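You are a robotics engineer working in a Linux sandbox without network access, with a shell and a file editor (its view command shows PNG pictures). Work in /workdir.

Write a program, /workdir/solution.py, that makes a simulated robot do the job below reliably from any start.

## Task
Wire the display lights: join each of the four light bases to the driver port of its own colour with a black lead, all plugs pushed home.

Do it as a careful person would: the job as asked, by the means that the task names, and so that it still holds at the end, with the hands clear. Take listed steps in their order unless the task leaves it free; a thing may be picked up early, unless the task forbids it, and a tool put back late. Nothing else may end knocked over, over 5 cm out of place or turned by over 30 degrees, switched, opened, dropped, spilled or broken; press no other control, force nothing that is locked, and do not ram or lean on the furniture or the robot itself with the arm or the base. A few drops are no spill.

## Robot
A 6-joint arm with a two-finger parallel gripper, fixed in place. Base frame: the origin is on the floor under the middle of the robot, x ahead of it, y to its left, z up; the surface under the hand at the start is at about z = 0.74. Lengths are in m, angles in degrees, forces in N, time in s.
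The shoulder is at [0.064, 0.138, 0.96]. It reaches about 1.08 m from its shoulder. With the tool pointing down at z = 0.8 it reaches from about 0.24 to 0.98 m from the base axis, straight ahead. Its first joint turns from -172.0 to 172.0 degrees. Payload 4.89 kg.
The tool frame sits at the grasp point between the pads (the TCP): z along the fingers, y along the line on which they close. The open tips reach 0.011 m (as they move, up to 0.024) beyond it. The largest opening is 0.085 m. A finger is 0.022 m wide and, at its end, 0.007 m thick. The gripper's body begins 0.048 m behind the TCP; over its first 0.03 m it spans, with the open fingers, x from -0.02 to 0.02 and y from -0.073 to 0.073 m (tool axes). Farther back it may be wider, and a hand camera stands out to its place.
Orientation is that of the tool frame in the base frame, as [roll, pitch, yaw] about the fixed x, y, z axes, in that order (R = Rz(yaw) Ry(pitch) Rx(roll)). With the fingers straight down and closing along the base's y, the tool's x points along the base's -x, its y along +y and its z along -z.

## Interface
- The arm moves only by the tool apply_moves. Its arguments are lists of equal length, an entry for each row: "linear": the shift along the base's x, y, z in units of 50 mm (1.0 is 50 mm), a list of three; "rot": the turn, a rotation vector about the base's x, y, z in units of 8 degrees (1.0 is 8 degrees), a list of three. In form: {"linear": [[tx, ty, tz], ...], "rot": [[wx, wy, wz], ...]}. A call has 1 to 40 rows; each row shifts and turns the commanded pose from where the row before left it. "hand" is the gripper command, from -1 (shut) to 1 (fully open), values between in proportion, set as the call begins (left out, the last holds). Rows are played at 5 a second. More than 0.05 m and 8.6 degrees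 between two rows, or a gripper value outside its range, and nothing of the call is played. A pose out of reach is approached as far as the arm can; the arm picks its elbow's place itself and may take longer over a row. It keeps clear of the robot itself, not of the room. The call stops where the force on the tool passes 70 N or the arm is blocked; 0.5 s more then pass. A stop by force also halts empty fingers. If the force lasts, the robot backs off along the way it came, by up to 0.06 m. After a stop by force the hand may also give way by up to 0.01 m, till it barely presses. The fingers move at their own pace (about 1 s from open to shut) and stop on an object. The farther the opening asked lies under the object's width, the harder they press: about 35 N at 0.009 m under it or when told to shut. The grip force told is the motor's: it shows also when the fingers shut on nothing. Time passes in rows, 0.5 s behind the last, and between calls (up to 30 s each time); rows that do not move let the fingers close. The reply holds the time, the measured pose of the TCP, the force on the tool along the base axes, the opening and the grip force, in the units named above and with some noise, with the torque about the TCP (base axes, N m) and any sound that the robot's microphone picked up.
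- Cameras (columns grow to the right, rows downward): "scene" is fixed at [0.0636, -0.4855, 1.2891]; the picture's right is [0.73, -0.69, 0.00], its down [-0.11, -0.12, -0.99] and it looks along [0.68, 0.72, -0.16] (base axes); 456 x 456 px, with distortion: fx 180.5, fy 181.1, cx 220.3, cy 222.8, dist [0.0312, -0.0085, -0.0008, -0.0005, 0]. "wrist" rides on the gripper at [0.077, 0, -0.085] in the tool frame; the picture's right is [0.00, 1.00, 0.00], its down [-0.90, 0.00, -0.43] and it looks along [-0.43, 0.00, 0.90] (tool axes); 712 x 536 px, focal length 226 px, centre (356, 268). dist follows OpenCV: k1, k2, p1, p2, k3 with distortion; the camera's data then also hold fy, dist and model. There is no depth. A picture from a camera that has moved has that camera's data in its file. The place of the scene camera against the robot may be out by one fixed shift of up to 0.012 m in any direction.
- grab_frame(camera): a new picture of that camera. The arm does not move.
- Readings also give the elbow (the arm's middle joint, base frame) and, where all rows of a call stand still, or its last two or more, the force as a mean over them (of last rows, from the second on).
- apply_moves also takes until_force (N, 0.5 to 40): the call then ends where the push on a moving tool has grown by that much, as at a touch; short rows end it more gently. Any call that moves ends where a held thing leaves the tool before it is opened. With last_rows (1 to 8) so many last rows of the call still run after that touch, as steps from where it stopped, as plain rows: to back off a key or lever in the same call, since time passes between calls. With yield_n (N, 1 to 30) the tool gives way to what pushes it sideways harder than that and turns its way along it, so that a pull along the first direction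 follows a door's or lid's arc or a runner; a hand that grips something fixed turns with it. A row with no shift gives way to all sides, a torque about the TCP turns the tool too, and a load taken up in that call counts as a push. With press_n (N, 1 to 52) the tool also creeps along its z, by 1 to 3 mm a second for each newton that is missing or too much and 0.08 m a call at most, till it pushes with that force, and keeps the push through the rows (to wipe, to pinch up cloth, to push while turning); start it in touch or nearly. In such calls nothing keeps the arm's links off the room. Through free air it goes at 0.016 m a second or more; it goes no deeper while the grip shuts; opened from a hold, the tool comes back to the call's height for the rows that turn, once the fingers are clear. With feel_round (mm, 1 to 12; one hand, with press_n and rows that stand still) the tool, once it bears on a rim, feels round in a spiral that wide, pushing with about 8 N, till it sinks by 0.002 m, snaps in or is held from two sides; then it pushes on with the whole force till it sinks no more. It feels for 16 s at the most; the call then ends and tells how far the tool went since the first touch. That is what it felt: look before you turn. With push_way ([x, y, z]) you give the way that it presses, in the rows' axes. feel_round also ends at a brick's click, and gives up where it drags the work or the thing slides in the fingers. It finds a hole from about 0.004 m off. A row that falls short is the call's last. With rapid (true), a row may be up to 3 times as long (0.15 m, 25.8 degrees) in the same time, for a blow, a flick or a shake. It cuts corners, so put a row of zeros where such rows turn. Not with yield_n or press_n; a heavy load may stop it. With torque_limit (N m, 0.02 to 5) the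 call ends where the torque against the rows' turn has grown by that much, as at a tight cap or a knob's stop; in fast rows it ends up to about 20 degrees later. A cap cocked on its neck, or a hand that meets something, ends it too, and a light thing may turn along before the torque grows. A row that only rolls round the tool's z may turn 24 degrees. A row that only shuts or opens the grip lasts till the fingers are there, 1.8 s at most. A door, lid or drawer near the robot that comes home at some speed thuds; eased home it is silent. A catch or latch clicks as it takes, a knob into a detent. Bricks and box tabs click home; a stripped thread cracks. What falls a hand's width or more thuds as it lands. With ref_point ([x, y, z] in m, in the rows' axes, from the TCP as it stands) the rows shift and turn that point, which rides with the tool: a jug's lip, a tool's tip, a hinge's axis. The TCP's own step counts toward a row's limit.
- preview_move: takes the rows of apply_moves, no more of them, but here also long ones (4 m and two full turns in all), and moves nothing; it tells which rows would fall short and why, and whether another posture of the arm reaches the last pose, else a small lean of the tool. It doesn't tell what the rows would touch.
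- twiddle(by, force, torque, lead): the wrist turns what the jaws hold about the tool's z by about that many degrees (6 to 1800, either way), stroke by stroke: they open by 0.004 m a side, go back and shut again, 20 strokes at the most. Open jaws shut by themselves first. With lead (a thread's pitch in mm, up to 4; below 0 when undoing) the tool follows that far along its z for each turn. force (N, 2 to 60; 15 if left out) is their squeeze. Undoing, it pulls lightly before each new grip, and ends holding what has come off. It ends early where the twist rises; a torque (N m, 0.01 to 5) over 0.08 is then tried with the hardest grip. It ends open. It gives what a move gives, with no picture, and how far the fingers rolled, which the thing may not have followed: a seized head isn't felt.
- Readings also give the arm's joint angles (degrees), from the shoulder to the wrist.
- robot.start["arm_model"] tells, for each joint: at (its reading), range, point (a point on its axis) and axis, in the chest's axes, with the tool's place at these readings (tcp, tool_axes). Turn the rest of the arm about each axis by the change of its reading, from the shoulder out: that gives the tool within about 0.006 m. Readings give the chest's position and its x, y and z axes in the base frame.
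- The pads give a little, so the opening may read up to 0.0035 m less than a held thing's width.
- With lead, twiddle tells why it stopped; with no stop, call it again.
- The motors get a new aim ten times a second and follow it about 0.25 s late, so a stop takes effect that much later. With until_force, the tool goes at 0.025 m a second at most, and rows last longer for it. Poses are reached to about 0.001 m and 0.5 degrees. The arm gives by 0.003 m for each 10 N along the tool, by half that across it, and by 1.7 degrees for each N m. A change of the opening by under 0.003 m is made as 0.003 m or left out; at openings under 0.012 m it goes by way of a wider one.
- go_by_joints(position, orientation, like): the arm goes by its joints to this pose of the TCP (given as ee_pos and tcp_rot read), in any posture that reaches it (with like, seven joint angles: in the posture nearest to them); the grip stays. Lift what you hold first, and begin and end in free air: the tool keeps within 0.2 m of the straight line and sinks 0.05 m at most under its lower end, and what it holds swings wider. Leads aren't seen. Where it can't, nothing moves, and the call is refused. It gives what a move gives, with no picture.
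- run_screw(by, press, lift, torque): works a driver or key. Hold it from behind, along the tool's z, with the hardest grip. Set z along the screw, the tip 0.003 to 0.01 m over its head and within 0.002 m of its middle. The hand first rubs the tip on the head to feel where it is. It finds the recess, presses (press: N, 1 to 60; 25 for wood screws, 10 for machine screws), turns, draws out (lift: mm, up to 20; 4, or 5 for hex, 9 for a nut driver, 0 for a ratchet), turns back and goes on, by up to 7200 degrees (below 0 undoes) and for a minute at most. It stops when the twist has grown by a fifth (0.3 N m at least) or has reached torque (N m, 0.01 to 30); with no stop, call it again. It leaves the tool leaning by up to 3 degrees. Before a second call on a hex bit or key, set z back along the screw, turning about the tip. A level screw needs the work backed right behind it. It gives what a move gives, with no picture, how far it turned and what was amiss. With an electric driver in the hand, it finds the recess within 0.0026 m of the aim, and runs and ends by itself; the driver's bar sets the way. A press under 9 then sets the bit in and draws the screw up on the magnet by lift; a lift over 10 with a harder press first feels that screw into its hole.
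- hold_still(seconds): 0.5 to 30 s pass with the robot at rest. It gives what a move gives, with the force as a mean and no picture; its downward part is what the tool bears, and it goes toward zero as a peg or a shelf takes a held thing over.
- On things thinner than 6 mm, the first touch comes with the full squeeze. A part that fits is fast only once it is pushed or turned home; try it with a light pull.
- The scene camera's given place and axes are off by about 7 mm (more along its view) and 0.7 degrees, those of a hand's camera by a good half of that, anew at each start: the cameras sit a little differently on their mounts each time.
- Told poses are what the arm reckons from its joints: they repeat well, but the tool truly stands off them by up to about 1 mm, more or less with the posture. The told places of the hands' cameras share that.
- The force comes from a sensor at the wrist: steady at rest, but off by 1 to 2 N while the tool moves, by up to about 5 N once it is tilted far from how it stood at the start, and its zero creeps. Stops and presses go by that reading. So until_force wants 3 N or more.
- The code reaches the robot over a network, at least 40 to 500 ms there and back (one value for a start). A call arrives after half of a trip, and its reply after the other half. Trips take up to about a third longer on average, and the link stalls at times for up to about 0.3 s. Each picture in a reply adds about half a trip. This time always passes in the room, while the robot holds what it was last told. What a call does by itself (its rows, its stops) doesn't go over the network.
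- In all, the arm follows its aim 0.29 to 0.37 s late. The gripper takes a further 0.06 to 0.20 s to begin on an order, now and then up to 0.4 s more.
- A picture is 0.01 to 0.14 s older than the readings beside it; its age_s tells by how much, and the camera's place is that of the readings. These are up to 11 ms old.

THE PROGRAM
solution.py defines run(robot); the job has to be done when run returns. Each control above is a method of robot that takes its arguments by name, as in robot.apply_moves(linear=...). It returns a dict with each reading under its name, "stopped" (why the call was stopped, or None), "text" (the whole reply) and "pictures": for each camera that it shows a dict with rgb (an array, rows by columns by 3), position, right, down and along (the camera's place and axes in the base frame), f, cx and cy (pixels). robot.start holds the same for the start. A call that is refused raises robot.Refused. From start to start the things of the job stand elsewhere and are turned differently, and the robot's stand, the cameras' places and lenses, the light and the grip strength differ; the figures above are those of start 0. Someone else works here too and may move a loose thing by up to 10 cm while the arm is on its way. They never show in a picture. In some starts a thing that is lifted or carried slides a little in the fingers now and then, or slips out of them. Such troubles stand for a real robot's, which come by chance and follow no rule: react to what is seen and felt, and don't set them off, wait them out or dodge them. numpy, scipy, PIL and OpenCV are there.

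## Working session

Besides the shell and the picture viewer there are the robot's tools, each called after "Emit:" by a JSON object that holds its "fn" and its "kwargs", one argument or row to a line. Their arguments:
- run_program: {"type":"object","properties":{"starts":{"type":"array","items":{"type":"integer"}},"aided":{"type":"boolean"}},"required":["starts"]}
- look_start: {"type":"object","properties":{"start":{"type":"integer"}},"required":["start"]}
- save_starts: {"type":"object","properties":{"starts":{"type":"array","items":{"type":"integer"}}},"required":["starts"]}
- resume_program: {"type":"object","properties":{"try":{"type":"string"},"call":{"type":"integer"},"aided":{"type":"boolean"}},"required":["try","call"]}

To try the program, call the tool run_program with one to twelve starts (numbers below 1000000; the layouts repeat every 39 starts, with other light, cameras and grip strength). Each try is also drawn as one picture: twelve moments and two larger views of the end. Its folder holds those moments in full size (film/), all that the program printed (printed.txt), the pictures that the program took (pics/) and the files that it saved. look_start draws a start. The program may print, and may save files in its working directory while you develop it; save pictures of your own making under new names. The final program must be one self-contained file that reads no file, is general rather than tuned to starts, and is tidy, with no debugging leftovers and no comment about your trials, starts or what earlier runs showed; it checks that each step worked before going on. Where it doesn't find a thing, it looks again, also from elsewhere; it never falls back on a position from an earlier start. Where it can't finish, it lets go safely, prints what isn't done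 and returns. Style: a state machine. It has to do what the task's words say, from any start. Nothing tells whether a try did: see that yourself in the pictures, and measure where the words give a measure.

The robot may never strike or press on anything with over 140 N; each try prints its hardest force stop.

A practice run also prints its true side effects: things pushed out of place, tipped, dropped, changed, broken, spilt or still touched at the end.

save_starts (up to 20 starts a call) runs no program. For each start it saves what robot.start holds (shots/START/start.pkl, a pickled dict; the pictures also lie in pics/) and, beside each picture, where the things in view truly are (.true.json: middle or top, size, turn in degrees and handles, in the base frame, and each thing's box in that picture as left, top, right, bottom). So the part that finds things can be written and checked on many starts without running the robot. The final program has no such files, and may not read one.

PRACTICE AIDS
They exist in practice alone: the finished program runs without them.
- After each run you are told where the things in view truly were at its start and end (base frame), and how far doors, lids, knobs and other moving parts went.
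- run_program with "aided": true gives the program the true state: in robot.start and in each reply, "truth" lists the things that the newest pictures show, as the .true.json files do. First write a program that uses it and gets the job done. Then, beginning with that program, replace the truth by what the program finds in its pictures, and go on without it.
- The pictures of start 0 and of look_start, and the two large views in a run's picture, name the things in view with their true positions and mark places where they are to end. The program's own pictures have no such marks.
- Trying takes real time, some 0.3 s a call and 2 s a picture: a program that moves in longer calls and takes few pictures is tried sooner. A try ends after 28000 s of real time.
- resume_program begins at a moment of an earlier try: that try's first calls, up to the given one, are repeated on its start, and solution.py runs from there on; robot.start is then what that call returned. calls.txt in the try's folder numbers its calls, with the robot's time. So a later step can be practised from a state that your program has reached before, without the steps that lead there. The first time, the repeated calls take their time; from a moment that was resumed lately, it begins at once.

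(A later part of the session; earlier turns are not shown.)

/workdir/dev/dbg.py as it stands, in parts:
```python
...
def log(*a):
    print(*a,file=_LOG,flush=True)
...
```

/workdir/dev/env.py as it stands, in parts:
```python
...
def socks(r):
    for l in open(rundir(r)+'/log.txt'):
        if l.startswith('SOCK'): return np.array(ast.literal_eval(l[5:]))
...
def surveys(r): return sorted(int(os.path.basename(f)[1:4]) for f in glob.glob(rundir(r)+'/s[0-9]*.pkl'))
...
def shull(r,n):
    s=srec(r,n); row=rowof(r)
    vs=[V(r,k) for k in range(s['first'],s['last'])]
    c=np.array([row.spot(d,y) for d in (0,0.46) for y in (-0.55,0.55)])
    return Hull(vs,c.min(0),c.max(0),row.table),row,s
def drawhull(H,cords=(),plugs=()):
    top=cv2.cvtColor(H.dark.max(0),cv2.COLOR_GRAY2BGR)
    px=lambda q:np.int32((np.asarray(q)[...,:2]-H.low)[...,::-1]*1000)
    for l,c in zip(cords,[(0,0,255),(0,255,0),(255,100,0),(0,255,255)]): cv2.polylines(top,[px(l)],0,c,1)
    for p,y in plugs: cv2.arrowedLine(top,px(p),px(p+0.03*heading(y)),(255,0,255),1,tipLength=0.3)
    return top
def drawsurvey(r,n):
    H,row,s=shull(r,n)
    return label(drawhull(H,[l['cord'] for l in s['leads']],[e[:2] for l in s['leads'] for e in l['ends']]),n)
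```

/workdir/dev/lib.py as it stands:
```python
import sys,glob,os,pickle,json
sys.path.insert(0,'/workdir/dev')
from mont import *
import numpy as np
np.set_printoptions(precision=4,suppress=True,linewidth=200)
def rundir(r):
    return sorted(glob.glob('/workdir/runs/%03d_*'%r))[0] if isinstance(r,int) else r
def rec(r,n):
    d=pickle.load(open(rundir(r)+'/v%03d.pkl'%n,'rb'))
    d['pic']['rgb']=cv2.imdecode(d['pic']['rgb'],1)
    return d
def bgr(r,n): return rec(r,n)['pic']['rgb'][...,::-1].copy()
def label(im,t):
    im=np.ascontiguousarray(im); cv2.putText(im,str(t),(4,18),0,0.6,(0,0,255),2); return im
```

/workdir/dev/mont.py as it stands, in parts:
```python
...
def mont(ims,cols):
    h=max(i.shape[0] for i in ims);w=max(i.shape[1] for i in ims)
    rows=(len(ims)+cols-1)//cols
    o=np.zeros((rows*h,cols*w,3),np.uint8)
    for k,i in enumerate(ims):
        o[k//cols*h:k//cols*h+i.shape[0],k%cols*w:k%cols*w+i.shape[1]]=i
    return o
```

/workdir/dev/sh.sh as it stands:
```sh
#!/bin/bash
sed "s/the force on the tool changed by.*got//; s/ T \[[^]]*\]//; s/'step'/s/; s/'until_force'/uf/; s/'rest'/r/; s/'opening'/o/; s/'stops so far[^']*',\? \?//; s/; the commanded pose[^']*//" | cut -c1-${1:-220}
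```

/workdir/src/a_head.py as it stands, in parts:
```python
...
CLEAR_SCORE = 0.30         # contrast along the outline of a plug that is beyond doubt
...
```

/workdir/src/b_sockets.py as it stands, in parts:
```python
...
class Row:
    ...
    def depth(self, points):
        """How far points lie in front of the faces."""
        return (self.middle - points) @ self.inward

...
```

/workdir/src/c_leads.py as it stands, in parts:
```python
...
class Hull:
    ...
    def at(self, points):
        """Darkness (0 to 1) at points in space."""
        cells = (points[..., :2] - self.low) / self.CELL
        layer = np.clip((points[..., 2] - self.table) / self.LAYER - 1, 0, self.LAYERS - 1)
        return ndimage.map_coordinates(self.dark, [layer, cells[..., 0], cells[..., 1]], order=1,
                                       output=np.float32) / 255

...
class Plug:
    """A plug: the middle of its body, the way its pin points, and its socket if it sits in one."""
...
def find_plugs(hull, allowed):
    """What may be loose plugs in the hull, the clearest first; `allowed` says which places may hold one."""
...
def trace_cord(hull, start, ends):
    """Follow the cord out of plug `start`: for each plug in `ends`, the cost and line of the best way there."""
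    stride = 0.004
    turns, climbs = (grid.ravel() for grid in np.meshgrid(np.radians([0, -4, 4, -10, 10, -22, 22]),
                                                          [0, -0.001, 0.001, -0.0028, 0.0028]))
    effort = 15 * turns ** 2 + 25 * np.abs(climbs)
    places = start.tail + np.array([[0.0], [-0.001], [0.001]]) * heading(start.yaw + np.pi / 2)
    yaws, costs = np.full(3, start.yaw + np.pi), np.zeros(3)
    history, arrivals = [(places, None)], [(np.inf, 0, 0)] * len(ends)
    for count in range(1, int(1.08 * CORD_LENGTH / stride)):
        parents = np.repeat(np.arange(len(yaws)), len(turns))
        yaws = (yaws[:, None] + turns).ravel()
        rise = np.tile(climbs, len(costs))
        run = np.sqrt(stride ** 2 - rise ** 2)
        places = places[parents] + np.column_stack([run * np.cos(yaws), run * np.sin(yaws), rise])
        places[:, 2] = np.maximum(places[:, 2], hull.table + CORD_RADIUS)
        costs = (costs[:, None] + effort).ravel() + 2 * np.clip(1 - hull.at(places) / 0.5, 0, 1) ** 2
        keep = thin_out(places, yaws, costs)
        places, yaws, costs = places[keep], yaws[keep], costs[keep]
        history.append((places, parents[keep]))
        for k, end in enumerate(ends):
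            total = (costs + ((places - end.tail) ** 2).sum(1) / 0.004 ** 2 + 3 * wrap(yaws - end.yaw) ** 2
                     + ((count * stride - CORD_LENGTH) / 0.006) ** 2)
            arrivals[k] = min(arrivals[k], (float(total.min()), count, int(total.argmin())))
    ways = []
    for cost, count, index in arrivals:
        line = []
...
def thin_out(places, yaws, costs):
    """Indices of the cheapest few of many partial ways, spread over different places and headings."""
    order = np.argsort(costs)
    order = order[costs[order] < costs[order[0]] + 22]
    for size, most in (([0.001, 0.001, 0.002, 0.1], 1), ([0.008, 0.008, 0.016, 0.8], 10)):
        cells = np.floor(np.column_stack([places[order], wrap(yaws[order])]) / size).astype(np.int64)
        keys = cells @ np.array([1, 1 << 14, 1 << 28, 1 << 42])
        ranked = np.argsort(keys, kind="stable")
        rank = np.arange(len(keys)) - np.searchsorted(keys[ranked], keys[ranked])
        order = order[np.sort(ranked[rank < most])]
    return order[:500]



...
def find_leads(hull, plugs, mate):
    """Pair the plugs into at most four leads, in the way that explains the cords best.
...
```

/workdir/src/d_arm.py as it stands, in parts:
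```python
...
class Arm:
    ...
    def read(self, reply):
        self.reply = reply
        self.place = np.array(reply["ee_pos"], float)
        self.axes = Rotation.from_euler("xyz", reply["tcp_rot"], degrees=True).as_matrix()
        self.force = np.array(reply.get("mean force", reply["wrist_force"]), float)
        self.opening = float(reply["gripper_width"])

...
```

Emit:
{"fn": "run_program", "kwargs": {
  "starts": [27,7,3,1,9,14],
  "aided": true
}}

```text
start 27: the program ran to its end; ended at 777 s after 329 calls; force stops 0; side effects: none; picture: runs/013_start27/film.png
truly, at the start (base frame, m): black lead middle [0.593, 0.302, 0.742]; lead plug middle [0.709, 0.349, 0.746], turned -97.0 degrees; lead plug middle [0.693, 0.226, 0.746], turned -97.0 degrees; black lead middle [0.529, 0.087, 0.742]; lead plug middle [0.615, 0.172, 0.746], turned -76.0 degrees; lead plug middle [0.656, 0.056, 0.746], turned -78.0 degrees; black lead middle [0.547, 0.067, 0.743]; lead plug middle [0.657, 0.123, 0.746], turned -94.0 degrees; lead plug middle [0.654, -0.001, 0.746], turned -92.0 degrees; black lead middle [0.553, -0.168, 0.742]; lead plug middle [0.644, -0.081, 0.746], turned -76.0 degrees; lead plug middle [0.674, -0.202, 0.746], turned -76.0 degrees
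truly, at the end (base frame, m): black lead middle [0.66, 0.326, 0.758]; lead plug middle [0.756, 0.44, 0.78], turned -90.0 degrees; black lead middle [0.655, 0.223, 0.759]; lead plug middle [0.756, 0.32, 0.78], turned -90.0 degrees; lead plug middle [0.756, 0.129, 0.78], turned -90.0 degrees; black lead middle [0.655, 0.077, 0.759]; lead plug middle [0.756, -0.02, 0.78], turned -90.0 degrees; black lead middle [0.66, -0.027, 0.76]; lead plug middle [0.756, 0.087, 0.78], turned -90.0 degrees; lead plug middle [0.756, -0.14, 0.78], turned -90.0 degrees
All four leads are plugged in.

start 7: the program ran to its end; ended at 721 s after 349 calls; force stops 0; side effects: none; picture: runs/013_start7/film.png
truly, at the start (base frame, m): black lead middle [0.568, 0.337, 0.742]; lead plug middle [0.67, 0.41, 0.746], turned -84.0 degrees; lead plug middle [0.682, 0.286, 0.746], turned -84.0 degrees; black lead middle [0.646, 0.196, 0.742]; lead plug middle [0.769, 0.223, 0.746], turned -107.0 degrees; lead plug middle [0.733, 0.105, 0.746], turned -107.0 degrees; black lead middle [0.641, 0.093, 0.743]; lead plug middle [0.731, 0.165, 0.746], turned -81.0 degrees; lead plug middle [0.751, 0.043, 0.746], turned -81.0 degrees; black lead middle [0.533, -0.069, 0.742]; lead plug middle [0.615, 0.027, 0.746], turned -70.0 degrees; lead plug middle [0.657, -0.09, 0.746], turned -70.0 degrees
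truly, at the end (base frame, m): black lead middle [0.71, 0.376, 0.758]; lead plug middle [0.806, 0.49, 0.78], turned -90.0 degrees; lead plug middle [0.806, 0.263, 0.779], turned -90.0 degrees; black lead middle [0.705, 0.128, 0.756]; lead plug middle [0.805, 0.03, 0.779], turned -90.0 degrees; black lead middle [0.712, 0.274, 0.762]; lead plug middle [0.805, 0.37, 0.78], turned -90.0 degrees; lead plug middle [0.806, 0.179, 0.78], turned -90.0 degrees; black lead middle [0.71, 0.023, 0.758]; lead plug middle [0.805, 0.137, 0.779], turned -90.0 degrees; lead plug middle [0.806, -0.09, 0.78], turned -91.0 degrees
All four leads are plugged in.

start 3: the program ran to its end; ended at 631 s after 331 calls; force stops 0; side effects: none; picture: runs/013_start3/film.png
truly, at the start (base frame, m): black lead middle [0.617, 0.412, 0.742]; lead plug middle [0.73, 0.468, 0.746], turned -93.0 degrees; lead plug middle [0.723, 0.344, 0.746], turned -93.0 degrees; black lead middle [0.655, 0.207, 0.743]; lead plug middle [0.73, 0.304, 0.746], turned -67.0 degrees; lead plug middle [0.782, 0.192, 0.746], turned -72.0 degrees; black lead middle [0.708, 0.192, 0.742]; lead plug middle [0.815, 0.258, 0.746], turned -88.0 degrees; lead plug middle [0.82, 0.134, 0.746], turned -88.0 degrees; black lead middle [0.69, 0.035, 0.742]; lead plug middle [0.81, 0.072, 0.746], turned -102.0 degrees; lead plug middle [0.783, -0.049, 0.746], turned -102.0 degrees
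truly, at the end (base frame, m): black lead middle [0.76, 0.426, 0.758]; lead plug middle [0.856, 0.54, 0.78], turned -90.0 degrees; lead plug middle [0.856, 0.313, 0.78], turned -90.0 degrees; black lead middle [0.755, 0.324, 0.76]; lead plug middle [0.856, 0.42, 0.78], turned -90.0 degrees; lead plug middle [0.856, 0.229, 0.78], turned -90.0 degrees; black lead middle [0.755, 0.177, 0.758]; lead plug middle [0.856, 0.271, 0.78], turned -90.0 degrees; lead plug middle [0.856, 0.08, 0.78], turned -90.0 degrees; black lead middle [0.76, 0.073, 0.759]; lead plug middle [0.856, 0.187, 0.779], turned -90.0 degrees; lead plug middle [0.856, -0.04, 0.779], turned -90.0 degrees
All four leads are plugged in.

start 1: the program ran to its end; ended at 1042 s after 408 calls; force stops 0; side effects: none; picture: runs/013_start1/film.png
truly, at the start (base frame, m): black lead middle [0.548, 0.538, 0.742]; lead plug middle [0.673, 0.551, 0.746], turned -114.0 degrees; lead plug middle [0.623, 0.437, 0.746], turned -114.0 degrees; black lead middle [0.578, 0.262, 0.743]; lead plug middle [0.702, 0.29, 0.746], turned -108.0 degrees; lead plug middle [0.663, 0.171, 0.746], turned -103.0 degrees; black lead middle [0.665, 0.088, 0.742]; lead plug middle [0.771, 0.021, 0.746], turned -93.0 degrees; black lead middle [0.659, 0.139, 0.743]; lead plug middle [0.756, 0.059, 0.746], turned -102.0 degrees
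truly, at the end (base frame, m): black lead middle [0.71, 0.428, 0.759]; lead plug middle [0.806, 0.313, 0.78], turned -90.0 degrees; black lead middle [0.705, 0.175, 0.759]; lead plug middle [0.806, 0.271, 0.78], turned -90.0 degrees; lead plug middle [0.806, 0.08, 0.78], turned -90.0 degrees; black lead middle [0.71, 0.074, 0.758]; lead plug middle [0.806, 0.187, 0.78], turned -90.0 degrees; lead plug middle [0.806, -0.04, 0.78], turned -90.0 degrees; black lead middle [0.737, 0.325, 0.759]; lead plug middle [0.806, 0.42, 0.78], turned -90.0 degrees; lead plug middle [0.806, 0.229, 0.78], turned -91.0 degrees
All four leads are plugged in.

start 9: the program ran to its end; ended at 840 s after 379 calls; force stops 0; side effects: none; picture: runs/013_start9/film.png
truly, at the start (base frame, m): black lead middle [0.583, 0.509, 0.743]; lead plug middle [0.709, 0.542, 0.746], turned -103.0 degrees; lead plug middle [0.667, 0.417, 0.746], turned -107.0 degrees; black lead middle [0.648, 0.422, 0.743]; lead plug middle [0.774, 0.424, 0.746], turned -120.0 degrees; lead plug middle [0.712, 0.314, 0.746], turned -117.0 degrees; black lead middle [0.676, 0.284, 0.742]; lead plug middle [0.775, 0.362, 0.746], turned -82.0 degrees; lead plug middle [0.793, 0.239, 0.746], turned -81.0 degrees; black lead middle [0.597, 0.167, 0.742]; lead plug middle [0.722, 0.173, 0.746], turned -117.0 degrees; lead plug middle [0.666, 0.062, 0.746], turned -117.0 degrees
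truly, at the end (base frame, m): black lead middle [0.76, 0.479, 0.759]; lead plug middle [0.856, 0.59, 0.78], turned -90.0 degrees; lead plug middle [0.856, 0.363, 0.78], turned -91.0 degrees; black lead middle [0.762, 0.353, 0.758]; lead plug middle [0.856, 0.469, 0.78], turned -90.0 degrees; lead plug middle [0.856, 0.279, 0.78], turned -90.0 degrees; black lead middle [0.784, 0.16, 0.764]; lead plug middle [0.856, 0.01, 0.779], turned -90.0 degrees; black lead middle [0.759, 0.206, 0.758]; lead plug middle [0.856, 0.32, 0.78], turned -89.0 degrees; lead plug middle [0.856, 0.13, 0.78], turned -90.0 degrees
All four leads are plugged in.

start 14: the program ran to its end; ended at 740 s after 367 calls; force stops 0; side effects: none; picture: runs/013_start14/film.png
truly, at the start (base frame, m): black lead middle [0.611, 0.381, 0.742]; lead plug middle [0.692, 0.466, 0.746], turned -67.0 degrees; lead plug middle [0.74, 0.352, 0.746], turned -67.0 degrees; black lead middle [0.558, 0.275, 0.742]; lead plug middle [0.674, 0.315, 0.746], turned -97.0 degrees; lead plug middle [0.657, 0.192, 0.746], turned -103.0 degrees; black lead middle [0.556, 0.152, 0.743]; lead plug middle [0.638, 0.269, 0.746], turned -59.0 degrees; lead plug middle [0.673, 0.116, 0.746], turned -69.0 degrees; black lead middle [0.517, -0.002, 0.742]; lead plug middle [0.63, 0.052, 0.746], turned -94.0 degrees; lead plug middle [0.621, -0.072, 0.746], turned -94.0 degrees
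truly, at the end (base frame, m): black lead middle [0.66, 0.346, 0.758]; lead plug middle [0.755, 0.42, 0.78], turned -90.0 degrees; black lead middle [0.683, 0.392, 0.764]; lead plug middle [0.756, 0.54, 0.78], turned -91.0 degrees; lead plug middle [0.756, 0.313, 0.78], turned -91.0 degrees; black lead middle [0.663, 0.2, 0.758]; lead plug middle [0.755, 0.08, 0.78], turned -91.0 degrees; black lead middle [0.66, 0.073, 0.759]; lead plug middle [0.756, 0.187, 0.78], turned -90.0 degrees; lead plug middle [0.756, -0.04, 0.779], turned -91.0 degrees
All four leads are plugged in.
```

```bash
cd /workdir; cat > dev/rep.py <<'E'
import sys,re,glob
exec(open('/workdir/dev/env.py').read())
AB=dict(FIND_SOCKETS='F',CALIBRATE='C',SURVEY='s',PLAN='',INSPECT='i',TOW='TOW',PICK='p',CARRY='c',INSERT='n',FEEL='FEEL',RELEASE='R ',REGRIP='REGRIP',UNPLUG='UNPLUG',LAY_DOWN='LAY',FINISH='end')
for r in sorted(sum([glob.glob('/workdir/runs/%s*'%a) for a in sys.argv[1:]],[])):
    L=open(r+'/log.txt').read().split('\n')
    seq=''.join(AB.get(l.split()[1],l.split()[1]) for l in L if l.startswith('< '))
    first=[round(1000*float(x)) for x in re.findall(r'first=(\S+)',' '.join(L))]
    crowd=[int(float(x)) for x in re.findall(r'crowd=(\S+)',' '.join(L))]
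    nl=[l.count('[(') for l in L if l.startswith('< SURVEY')]
    odd=sorted(set(re.sub(r'[-\d.]+','#',x)[:70] for l in L if l.startswith('  mv') for x in re.findall(r'''['"]((?:heard|stopped in|the )[^'"]*)['"]''',l) if 'snap' not in x and 'as much as was asked' not in x))
    st=[l.split()[1] for l in L if l.startswith('  mv') and 'stopped in' in l and "'step': 0.0007" not in l and l.split()[1]!='insert']
    print(os.path.basename(r),seq,'\n   first',first,'crowd',crowd,'leads',''.join(map(str,nl)),'stops',st,odd)
E
python3 dev/rep.py 013
```

```text
013_start1 FCsipcnR sipcnR sipcnR siTOWsipcnR siTOWsipcnR siTOWsipcnR sipcnR sipcnR send 
   first [0, 0, 4, -1, 4, 3, 0, -1] crowd [0, 1, 2, 107, 0, 17, 0, 0, 0] leads 443333333333 stops [] []
013_start14 FCsipcnR sipcnR sipcnR sipcnR sipcnFEELUNPLUGLAYsipcnR sipcnR sipcnR sipcnR send 
   first [3, 6, -1, 4, 8, 5, 4, 0, 0] crowd [0, 0, 0, 0, 0, 0, 17, 0, 0] leads 4444444444 stops [] ['the tool went since the first touch: [#, #, #]']
013_start27 FCsipcnR sipcnR sipcnR sipcnR sipcnR sipcnR sipcnR sipcnR send 
   first [0, 0, 0, 4, 0, 6, 0, 0] crowd [0, 0, 0, 0, 0, 0, 0, 0] leads 444444444 stops [] []
013_start3 FCsipcnR sipcnR sipcnR sipcnR sipcnR sipcnR sipcnR sipcnR send 
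   first [0, 4, 2, 5, 5, 4, 0, 0] crowd [0, 0, 43, 0, 0, 0, 1, 9] leads 444444444 stops [] []
013_start7 FCsipcnR sipcnR sipcnR siTOWsipcnR sipcnR sipcnR sipcnR sipcnR send 
   first [4, 3, 2, 1, 4, 4, 0, 5] crowd [0, 0, 0, 66, 0, 0, 0, 9] leads 4444444444 stops [] []
013_start9 FCsipcnR sipcnR sipcnR sipcnR sipcnR siTOWsipcnR sipcnR siTOWsipcnR send 
   first [0, 0, 4, 4, 4, 0, 5, 0] crowd [1, 0, 0, 0, 0, 0, 0, 24] leads 44444444444 stops [] []
```

View /workdir/runs/013_start1/film.png

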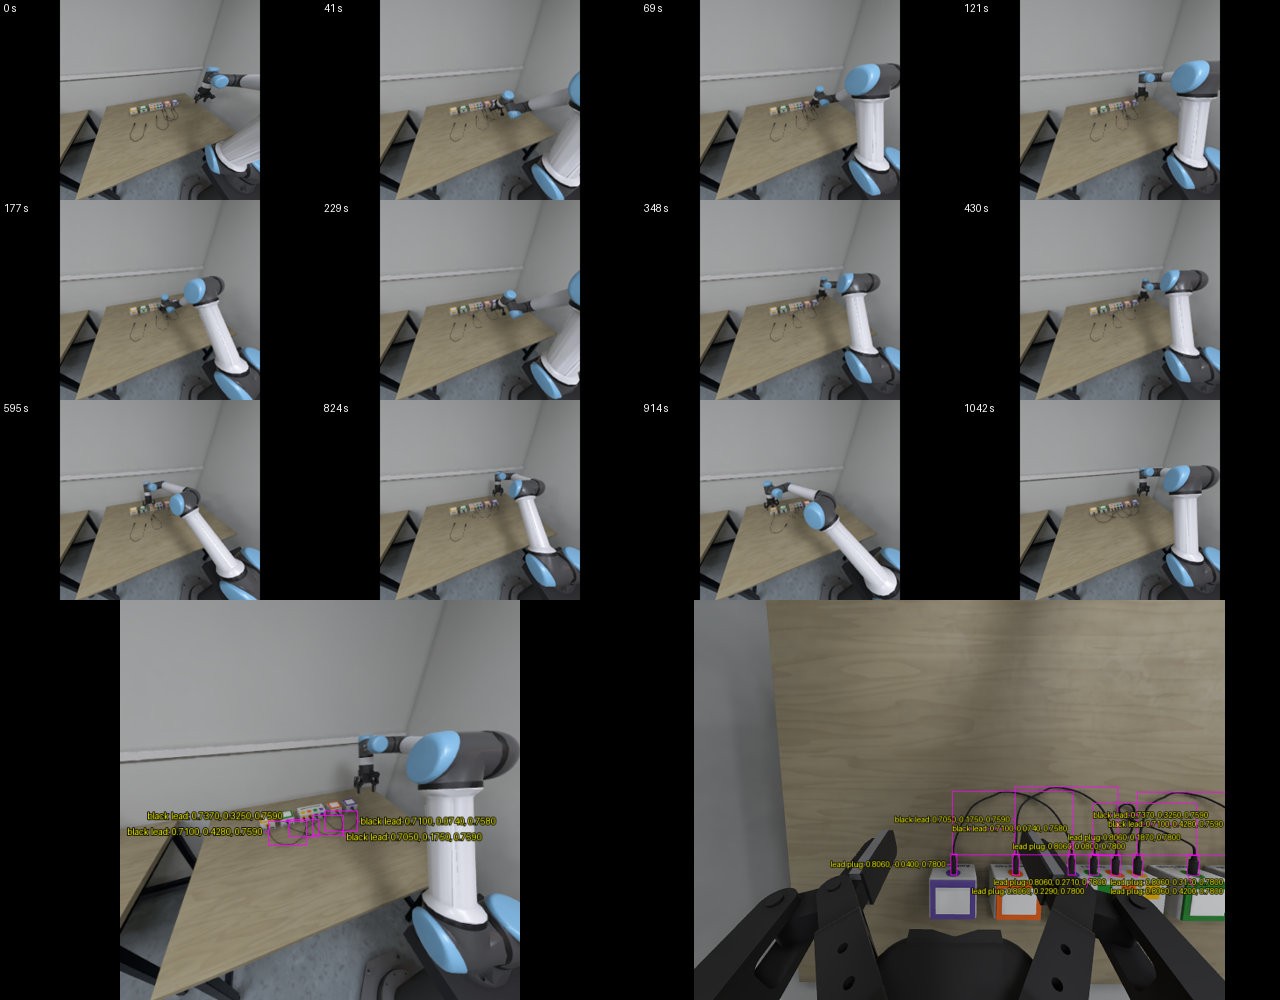

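```bash
cd /workdir; n=$(grep -n "^> FEEL" runs/013_start14/log.txt | head -1 | cut -d: -f1); sed -n "$((n-22)),$((n+12))p" runs/013_start14/log.txt | grep -v "^>" | grep -v look_at | sed 's/ goal \[[^]]*\]//' | dev/sh.sh 240 | tail -22; grep SOCK runs/013_start14/log.txt | python3 -c "
import sys,numpy as np;print(np.round(eval(sys.stdin.read()[5:]),4).tolist())"
python3 - <<'E'
exec(open('/workdir/dev/env.py').read())
r='runs/013_start1'; A=surveys(r)
ims=[label(drawsurvey(r,A[k])[150:,300:900],A[k]) for k in (1,2,3,4,5,7)]
cv2.imwrite('dev/v.png',mont(ims,2))
E
```

```text
  mv come_down t 347.7 {s: 0.01, uf: 6.0} pos [0.6419 0.1995 0.783 ] [179.9, 20.7, 167.0] F [0.39 0.02 0.49] w 0.0188 0.0 []
  mv trim t 348.9 {} pos [0.643  0.1975 0.7834] [-179.9, 20.0, 166.6] F [-0.02 -0.11  0.4 ] w 0.0188 0.1 []
  mv come_down t 350.4 {s: 0.004, r: 0, uf: 6.0} pos [0.6468 0.1956 0.7704] [-179.9, 20.0, 166.6] F [0.3 0.5 0.7] w 0.0188 0.1 []
  mv take t 352.9 {s: 0.0007, r: 0, uf: 4} pos [0.6483 0.1952 0.7666] [-179.9, 20.0, 166.6] F [ 0.1 -0.2  0.7] w 0.0188 0.1 ["stopped in row 10: "]
  mv take t 354.2 {} pos [0.6483 0.1954 0.7674] [-179.9, 20.0, 166.6] F [ 0.41 -0.17  0.18] w 0.0188 0.1 []
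  mv grip t 356.2 goal None {r: 5, o: 0.0} pos [0.6483 0.1954 0.7674] [-179.9, 20.0, 166.6] F [ 0.41 -0.18  0.21] w 0.0116 31.1 []
< PICK CARRY v62-61 cpu0.0 (0.6580 0.1935 0.7464 y-13 p0 s0.00 kNone) -> 5
  mv carry t 367.6 {s: 0.008, uf: 6.0} pos [0.7336 0.314  0.8006] [180.0, 19.8, -179.9] F [ 0.14 -0.06  0.11] w 0.0112 31.1 []
  mv trim t 368.8 {} pos [0.7327 0.3146 0.8015] [180.0, 19.8, -179.9] F [0.11 0.07 0.15] w 0.0112 30.3 []
< CARRY INSERT v62-61 cpu0.0 
  mv insert t 372.0 {s: 0.001, r: 0, uf: 16} pos [0.7389 0.3142 0.8006] [179.8, 19.7, 179.9] F [-1.2 -0.2 -0.3] w 0.0116 30.7 ["stopped in row 13: "]
< INSERT FEEL v62-61 cpu0.0  first=0.0082
  mv feel t 389.2 goal None {r: 3, 'press_n': 28, 'feel_round': 6, 'push_way': [0.9999998869592573, 0.0004754802544185407, 0.0]} pos [0.7435 0.3139 0.7992] [-178.6, 19.0, -179.8] F [-6.94 -0.56  0.56] w 0.0116 31.1 ['the tool went since the
< FEEL UNPLUG v62-61 cpu0.0 
  mv unplug t 390.5 {} pos [0.7429 0.3139 0.7999] [-179.7, 19.9, 179.9] F [ -6.25 -10.92  -6.05] w 0.0116 30.5 []
  mv unplug t 394.4 {s: 0.002, uf: 40} pos [0.7178 0.3182 0.8033] [179.6, 20.8, -179.7] F [ 0.72  0.26 -0.04] w 0.0116 30.7 []
< UNPLUG LAY_DOWN v62-61 cpu0.0 
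  mv lay_down t 402.8 {s: 0.008, uf: 6.0} pos [0.6504 0.2004 0.837 ] [179.6, 21.2, 167.0] F [ 0.56 -0.16  0.1 ] w 0.0116 30.8 []
  mv lay_down t 406.4 {s: 0.005, uf: 4} pos [0.6531 0.205  0.7728] [179.4, 20.7, 166.9] F [ 0.42 -0.31  0.09] w 0.0116 30.9 []
  mv grip t 408.5 goal None {r: 5, o: 0.022} pos [0.6531 0.205  0.7728] [179.4, 20.7, 166.9] F [ 0.37 -0.33  0.17] w 0.0221 0.1 []
  mv withdraw t 413.4 {s: 0.01, uf: 6.0} pos [0.6559 0.2104 0.87  ] [179.3, 20.7, 166.9] F [ 0.06  0.22 -0.09] w 0.0221 0.1 []
< LAY_DOWN SURVEY v62-61 cpu0.0 Traceback (most recent call last):
  File "<string>", line 2, in <module>
    import sys,numpy as np;print(np.round(eval(sys.stdin.read()[5:]),4).tolist())
                                          ~~~~^^^^^^^^^^^^^^^^^^^^^^
  File "<string>", line 2
    < FIND_SOCKETS CALIBRATE v0-0 cpu0.2 
    ^
SyntaxError: invalid syntax
```

View /workdir/dev/v.png

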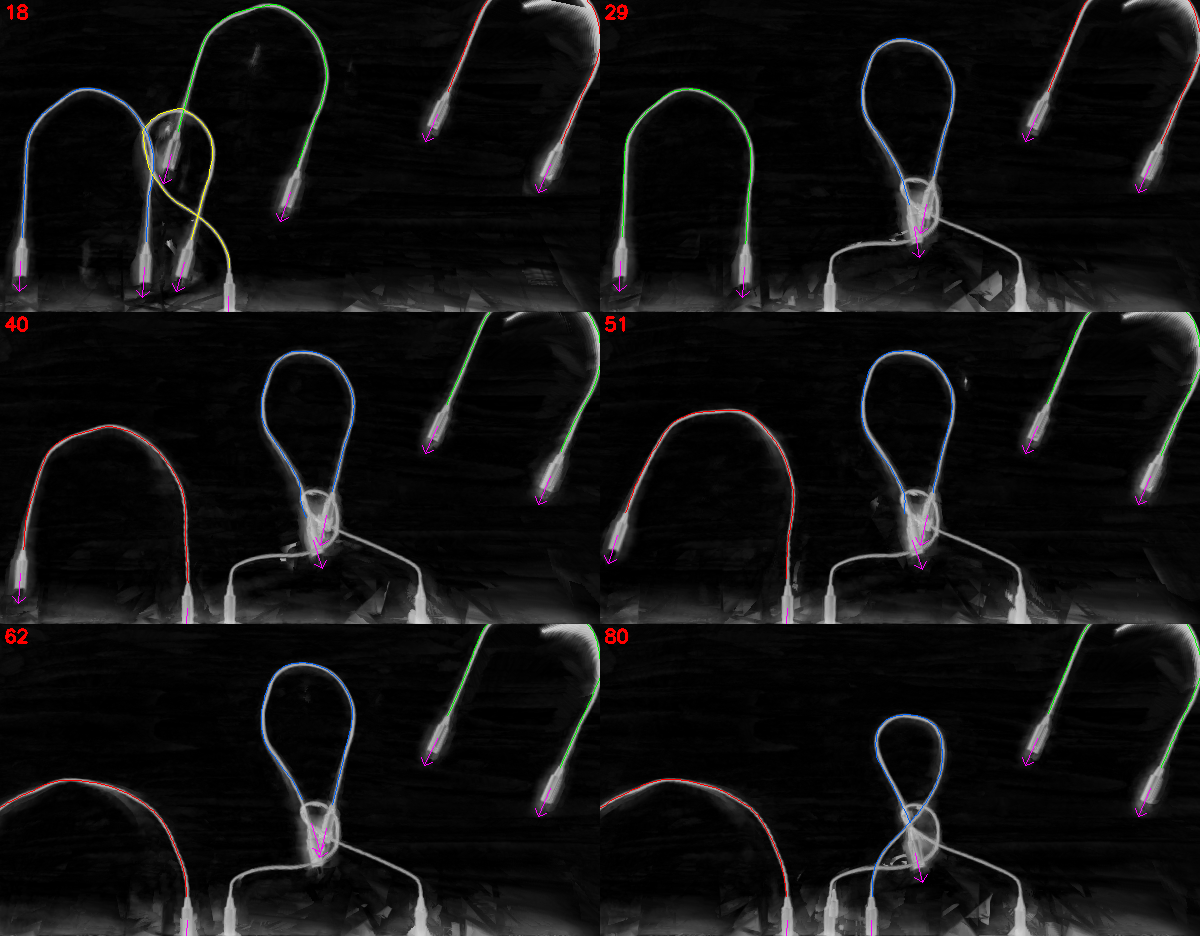

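```bash
cd /workdir; grep -h "commanded pose" runs/013_start14/log.txt | head -1 | sed 's/.*\["//' | cut -c1-300; python3 - <<'E'
exec(open('/workdir/dev/env.py').read())
import re
f=lambda pat,l: np.array([float(x) for x in re.search(pat+r' \[(.*?)\]',l)[1].replace(',',' ').split()])
for r in sorted(glob.glob('runs/013_*')):
    S=socks(r); L=open(r+'/log.txt').read().split('\n'); out=[]
    cy=round(S[:,1].mean()/0.05)*0.05
    for i,l in enumerate(L):
        if l.startswith('< PICK'): k=int(l.split()[-1])
        if l.startswith('< CARRY'): F0=f(' F',L[i-1]); p0=f('pos',L[i-1])
        if l.startswith('> RELEASE'):
            p=f('pos',L[i+1]);F=f(' F',L[i+1])-F0
            out.append('%d:%+.1f(%+.0f)/%+.1f(%+.0f)'%(k,1000*(p[1]-S[k,1]),F[1],1000*(p[2]-p0[2]),F[2]))
    print(r[-7:],'Sy err',np.round(1000*(S[:,1]-cy-[-.29,-.17,-.063,-.021,.021,.063,.17,.29]),1),'\n    ',' '.join(sorted(out)))
E
```

```text
stopped in row 8: the force on the tool changed by as much as was asked; the commanded pose now lies on the row's line, as far along as the tool got"]
_start1 Sy err [-0.7 -1.  -1.1 -1.1 -1.  -1.  -1.3 -1.5] 
     0:+0.5(+0)/-0.4(-1) 1:+0.5(+2)/-0.5(-2) 2:+0.8(+2)/-1.2(-5) 3:+0.7(+0)/-0.5(-0) 4:+0.8(+3)/-0.5(+0) 5:+0.7(-0)/+0.0(-1) 6:+1.1(+0)/-0.7(+0) 7:+1.4(+0)/+0.5(-0)
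start14 Sy err [1.  1.2 1.3 1.3 1.4 1.4 1.3 1. ] 
     0:-0.9(-4)/+0.2(-0) 1:-1.3(-1)/-1.3(-3) 2:-1.7(+2)/+0.1(-1) 3:-1.3(-4)/-1.2(-3) 4:-1.6(-1)/-0.6(-1) 5:-1.2(-2)/-0.7(-2) 6:-1.3(-1)/-0.6(-1) 7:-0.9(-2)/-0.5(+0)
start27 Sy err [-0.2 -0.1 -0.1 -0.1  0.1  0.1 -0.   0.2] 
     0:+0.8(+1)/-0.2(-0) 1:+0.5(-0)/+0.0(-1) 2:+0.3(+0)/-0.1(-0) 3:+0.6(+1)/-0.1(+0) 4:+0.2(+3)/-0.3(-2) 5:+0.4(+0)/-0.4(+0) 6:+0.3(+3)/+0.0(-1) 7:+0.4(-0)/+0.3(-0)
_start3 Sy err [-1.9 -1.8 -1.9 -1.9 -1.7 -1.7 -1.9 -2.1] 
     0:+0.8(+3)/-0.2(+0) 1:+0.8(+1)/+0.0(-1) 2:+1.1(+3)/-2.3(-1) 3:+0.7(+1)/+0.0(-2) 4:+1.0(+2)/-0.5(-1) 5:+1.2(+1)/-0.2(-1) 6:+0.9(+3)/-0.9(-0) 7:+0.7(+4)/-0.6(-2)
_start7 Sy err [-0.1 -0.4 -0.4 -0.4 -0.2 -0.2 -0.1  0.3] 
     0:-0.1(-1)/+0.4(-0) 1:-0.1(+2)/-0.5(-3) 2:-0.1(-0)/-1.9(-0) 3:-0.1(+1)/-2.5(-3) 4:-0.3(-0)/-0.2(-2) 5:-0.0(-0)/-0.4(-0) 6:+0.0(-1)/-3.2(+0) 7:-0.3(-1)/-0.5(-1)
_start9 Sy err [-0.5 -0.6 -0.6 -0.6 -0.4 -0.4 -0.5 -0.5] 
     0:+0.2(-0)/-0.9(-3) 1:-0.1(+2)/-0.5(-2) 2:-0.3(+1)/+0.4(-1) 3:-0.3(-1)/-0.6(-1) 4:-0.4(+0)/-0.2(-2) 5:-0.1(-0)/-0.1(+0) 6:-0.1(+1)/-0.5(+0) 7:-0.0(-1)/-0.7(-2)
```

```bash
cd /workdir; python3 - <<'E'
exec(open('/workdir/dev/env.py').read())
ims=[]
for r,pair,idx in (('runs/013_start1',(3,6),(2,-1)),('runs/013_start9',(0,2),(-1,)),('runs/013_start14',(5,7),(-1,))):
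  A=surveys(r)
  for i in idx:
    H,row,s=shull(r,A[i])
    a,b=[Plug(row.places[k]-0.014*row.inward,row.yaw) for k in pair]
    w=trace_cord(H,a,[b])[0]; w2=trace_cord(H,b,[a])[0]
    print(r,i,round(w[0]),round(w2[0]),np.round(1000*(w[1][::6,2]-row.table)).astype(int),np.round(H.at(w[1][::6]),1))
    top=drawhull(H,[w[1],w2[1]]); c=int(1000*((a.place[1]+b.place[1])/2-H.low[1]))
    side=cv2.resize(H.dark[::-1,330:440].max(1),None,fx=1,fy=2)
    ims.append(cv2.resize(np.vstack([top[270:],cv2.cvtColor(side,cv2.COLOR_GRAY2BGR)])[:,c-150:c+150],None,fx=1.3,fy=1.3))
cv2.imwrite('dev/v.png',mont(ims,4))
E
```

```text
runs/013_start1 2 230 1520 [40 39 37 31 29 23 11 22 27 31 37 40 39] [0.7 0.5 0.6 0.4 0.5 0.4 0.2 0.3 0.5 0.5 0.4 0.5 0.5]
runs/013_start1 -1 164 141 [40 40 36 31 25 18  6  8 14 21 30 44 43 41] [0.6 0.3 0.5 0.5 0.5 0.5 0.6 0.6 0.5 0.5 0.5 0.  0.6 0.7]
runs/013_start9 -1 300 23 [40 35 32 30 27 24 24 18 16 13 10  9 12 24 28] [0.7 0.3 0.5 0.5 0.5 0.5 0.5 0.5 0.5 0.5 0.5 0.5 0.3 0.5 0.4]
runs/013_start14 -1 25 4418 [40 39 33 25 11  9 10 10 14 19 21 24 26 30 32 38] [0.6 0.4 0.4 0.3 0.6 0.4 0.5 0.5 0.5 0.5 0.4 0.5 0.5 0.5 0.5 0.6]
```

View /workdir/dev/v.png

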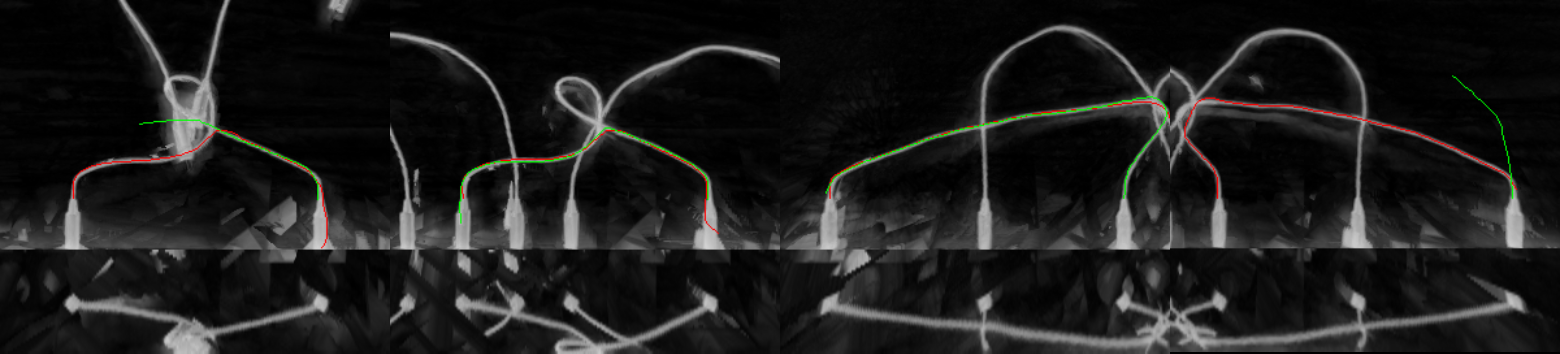

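```bash
cd /workdir; python3 - <<'E'
p='src/c_leads.py'; s=open(p).read()
s=s.replace('''    turns, climbs = (grid.ravel() for grid in np.meshgrid(np.radians([0, -4, 4, -10, 10, -22, 22]),
''','''    turns, climbs = (grid.ravel() for grid in np.meshgrid(np.radians([0, -4, 4, -10, 10, -18, 18, -32, 32]),
''')
s=s.replace('''        costs = (costs[:, None] + effort).ravel() + 2 * np.clip(1 - hull.at(places) / 0.5, 0, 1) ** 2
        keep = thin_out(places, yaws, costs)
''','''        missing = 2 * np.clip(1 - hull.at(places) / 0.5, 0, 1) ** 2
        costs = (costs[:, None] + effort).ravel() + missing
        keep = thin_out(places, yaws, costs + 12 * missing)
''')
s=s.replace("costs[order[0]] + 22]","costs[order[0]] + 45]")
s=s.replace("([0.008, 0.008, 0.016, 0.8], 10)","([0.008, 0.008, 0.012, 0.8], 8)")
open(p,'w').write(s)
E
cat > dev/t3.py <<'E'
exec(open('/workdir/dev/env.py').read())
from multiprocessing import Pool
def truthleads(vs):
    out=[]
    for v in vs:
        T=v.truth
        for i,t in enumerate(T):
            if t['name']=='black lead' and [x['name'] for x in T[i+1:i+3]]==['lead plug']*2:
                out.append((np.array(T[i+1]['centre']),np.array(T[i+2]['centre'])))
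    return out
def job(a):
    r,n=a
    H,row,s=shull(r,n); TL=truthleads(H.views)
    seated=[Plug(row.places[k]-0.014*row.inward,row.yaw,score=1.0,socket=k) for k in s['filled']]
    t=time.process_time()
    P=find_plugs(H,lambda p:(row.depth(p)>0.004)&np.all([np.linalg.norm(p-q.place,axis=-1)>0.018 for q in seated],axis=0)) if len(seated)<8 else []
    L=find_leads(H,seated+P,row.mate); o=[]
    for l in L:
        a,b=(e.place for e in l.ends)
        ok=any(max(np.linalg.norm(a-x),np.linalg.norm(b-y))<0.008 for p in TL for x,y in (p,p[::-1]))
        o.append('%s%s%.0f/%.0f'%('FBD'[2-len(l.loose)],'' if ok else '!!',l.cost,l.margin))
    return '%s %d n%d+%d %s t%.0f'%(r[-7:],n,sum(p.score>CLEAR_SCORE for p in P),sum(p.score<=CLEAR_SCORE for p in P),' '.join(o),time.process_time()-t)
if __name__=='__main__':
    jobs=[(r,n) for a in sys.argv[2:] for r in sorted(glob.glob('/workdir/runs/%s*'%a)) for n in surveys(r)[eval(sys.argv[1])]]
    with Pool(2) as p:
        for x in p.imap(job,jobs): print(x,flush=True)
E
OMP_NUM_THREADS=1 timeout 570 python3 dev/t3.py "slice(1,None,2)" 013
```

```text
_start1 18 n7+2 F6/84 F6/80 F7/83 B18/72 t9
_start1 40 n3+9 F5/85 B7/83 F17/44 t16
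_start1 62 n2+10 D-23/113 F7/83 F23/5 D70/20 t17
_start1 80 n2+4 D-23/113 F6/84 B20/15 t10
_start1 98 n2+1 D-22/88 D-22/88 F6/84 D24/66 t8
_start1 120 n0+0 D-22/93 D-20/93 D-20/110 D15/75 t5
start14 18 n6+3 F5/85 B6/84 F7/83 F9/58 t9
start14 40 n5+0 D-22/112 F5/85 F7/83 B9/81 t5
start14 62 n4+1 D-21/67 D-20/67 F5/85 F9/34 t7
start14 84 n2+0 D-19/64 D-18/70 D-14/64 F6/84 t5
start14 106 n0+0 D-22/112 D-20/67 D-18/72 D-14/67 t5
start27 18 n7+0 F6/84 F6/3 F7/3 B8/82 t6
start27 40 n5+0 D-20/110 B7/83 F7/83 F7/83 t6
start27 62 n3+0 D-24/68 D-22/112 F6/84 B10/68 t6
start27 84 n1+0 D-20/86 D-20/69 D-18/69 B10/80 t6
_start3 18 n7+0 F6/44 B6/84 F7/44 F7/83 t6
_start3 40 n5+0 D-23/113 F7/18 F7/83 B9/18 t6
_start3 62 n3+0 D-21/88 D-20/88 F7/83 B10/80 t6
_start3 84 n1+0 D-22/47 D-21/111 D-20/97 B11/47 t6
_start7 18 n7+0 F5/85 B7/48 F10/48 F24/66 t6
_start7 40 n5+1 D-22/112 F6/84 F8/17 B16/63 t7
_start7 58 n4+1 D-19/49 D-17/107 F5/85 F6/37 t6
_start7 80 n2+1 D-21/94 D-19/101 D-15/101 F5/85 t6
_start7 102 n0+0 D-22/90 D-22/112 D-20/90 D-15/105 t5
_start9 18 n7+0 F5/85 F6/84 F7/83 B8/82 t6
_start9 40 n5+0 D-21/111 F6/84 F6/84 B9/81 t6
_start9 62 n3+0 D-23/67 D-20/36 F6/84 B14/36 t6
_start9 80 n2+0 D-19/66 D-19/56 D-9/56 F6/84 t5
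_start9 98 n1+0 D-19/65 D-18/60 D-12/60 B5/85 t6
```

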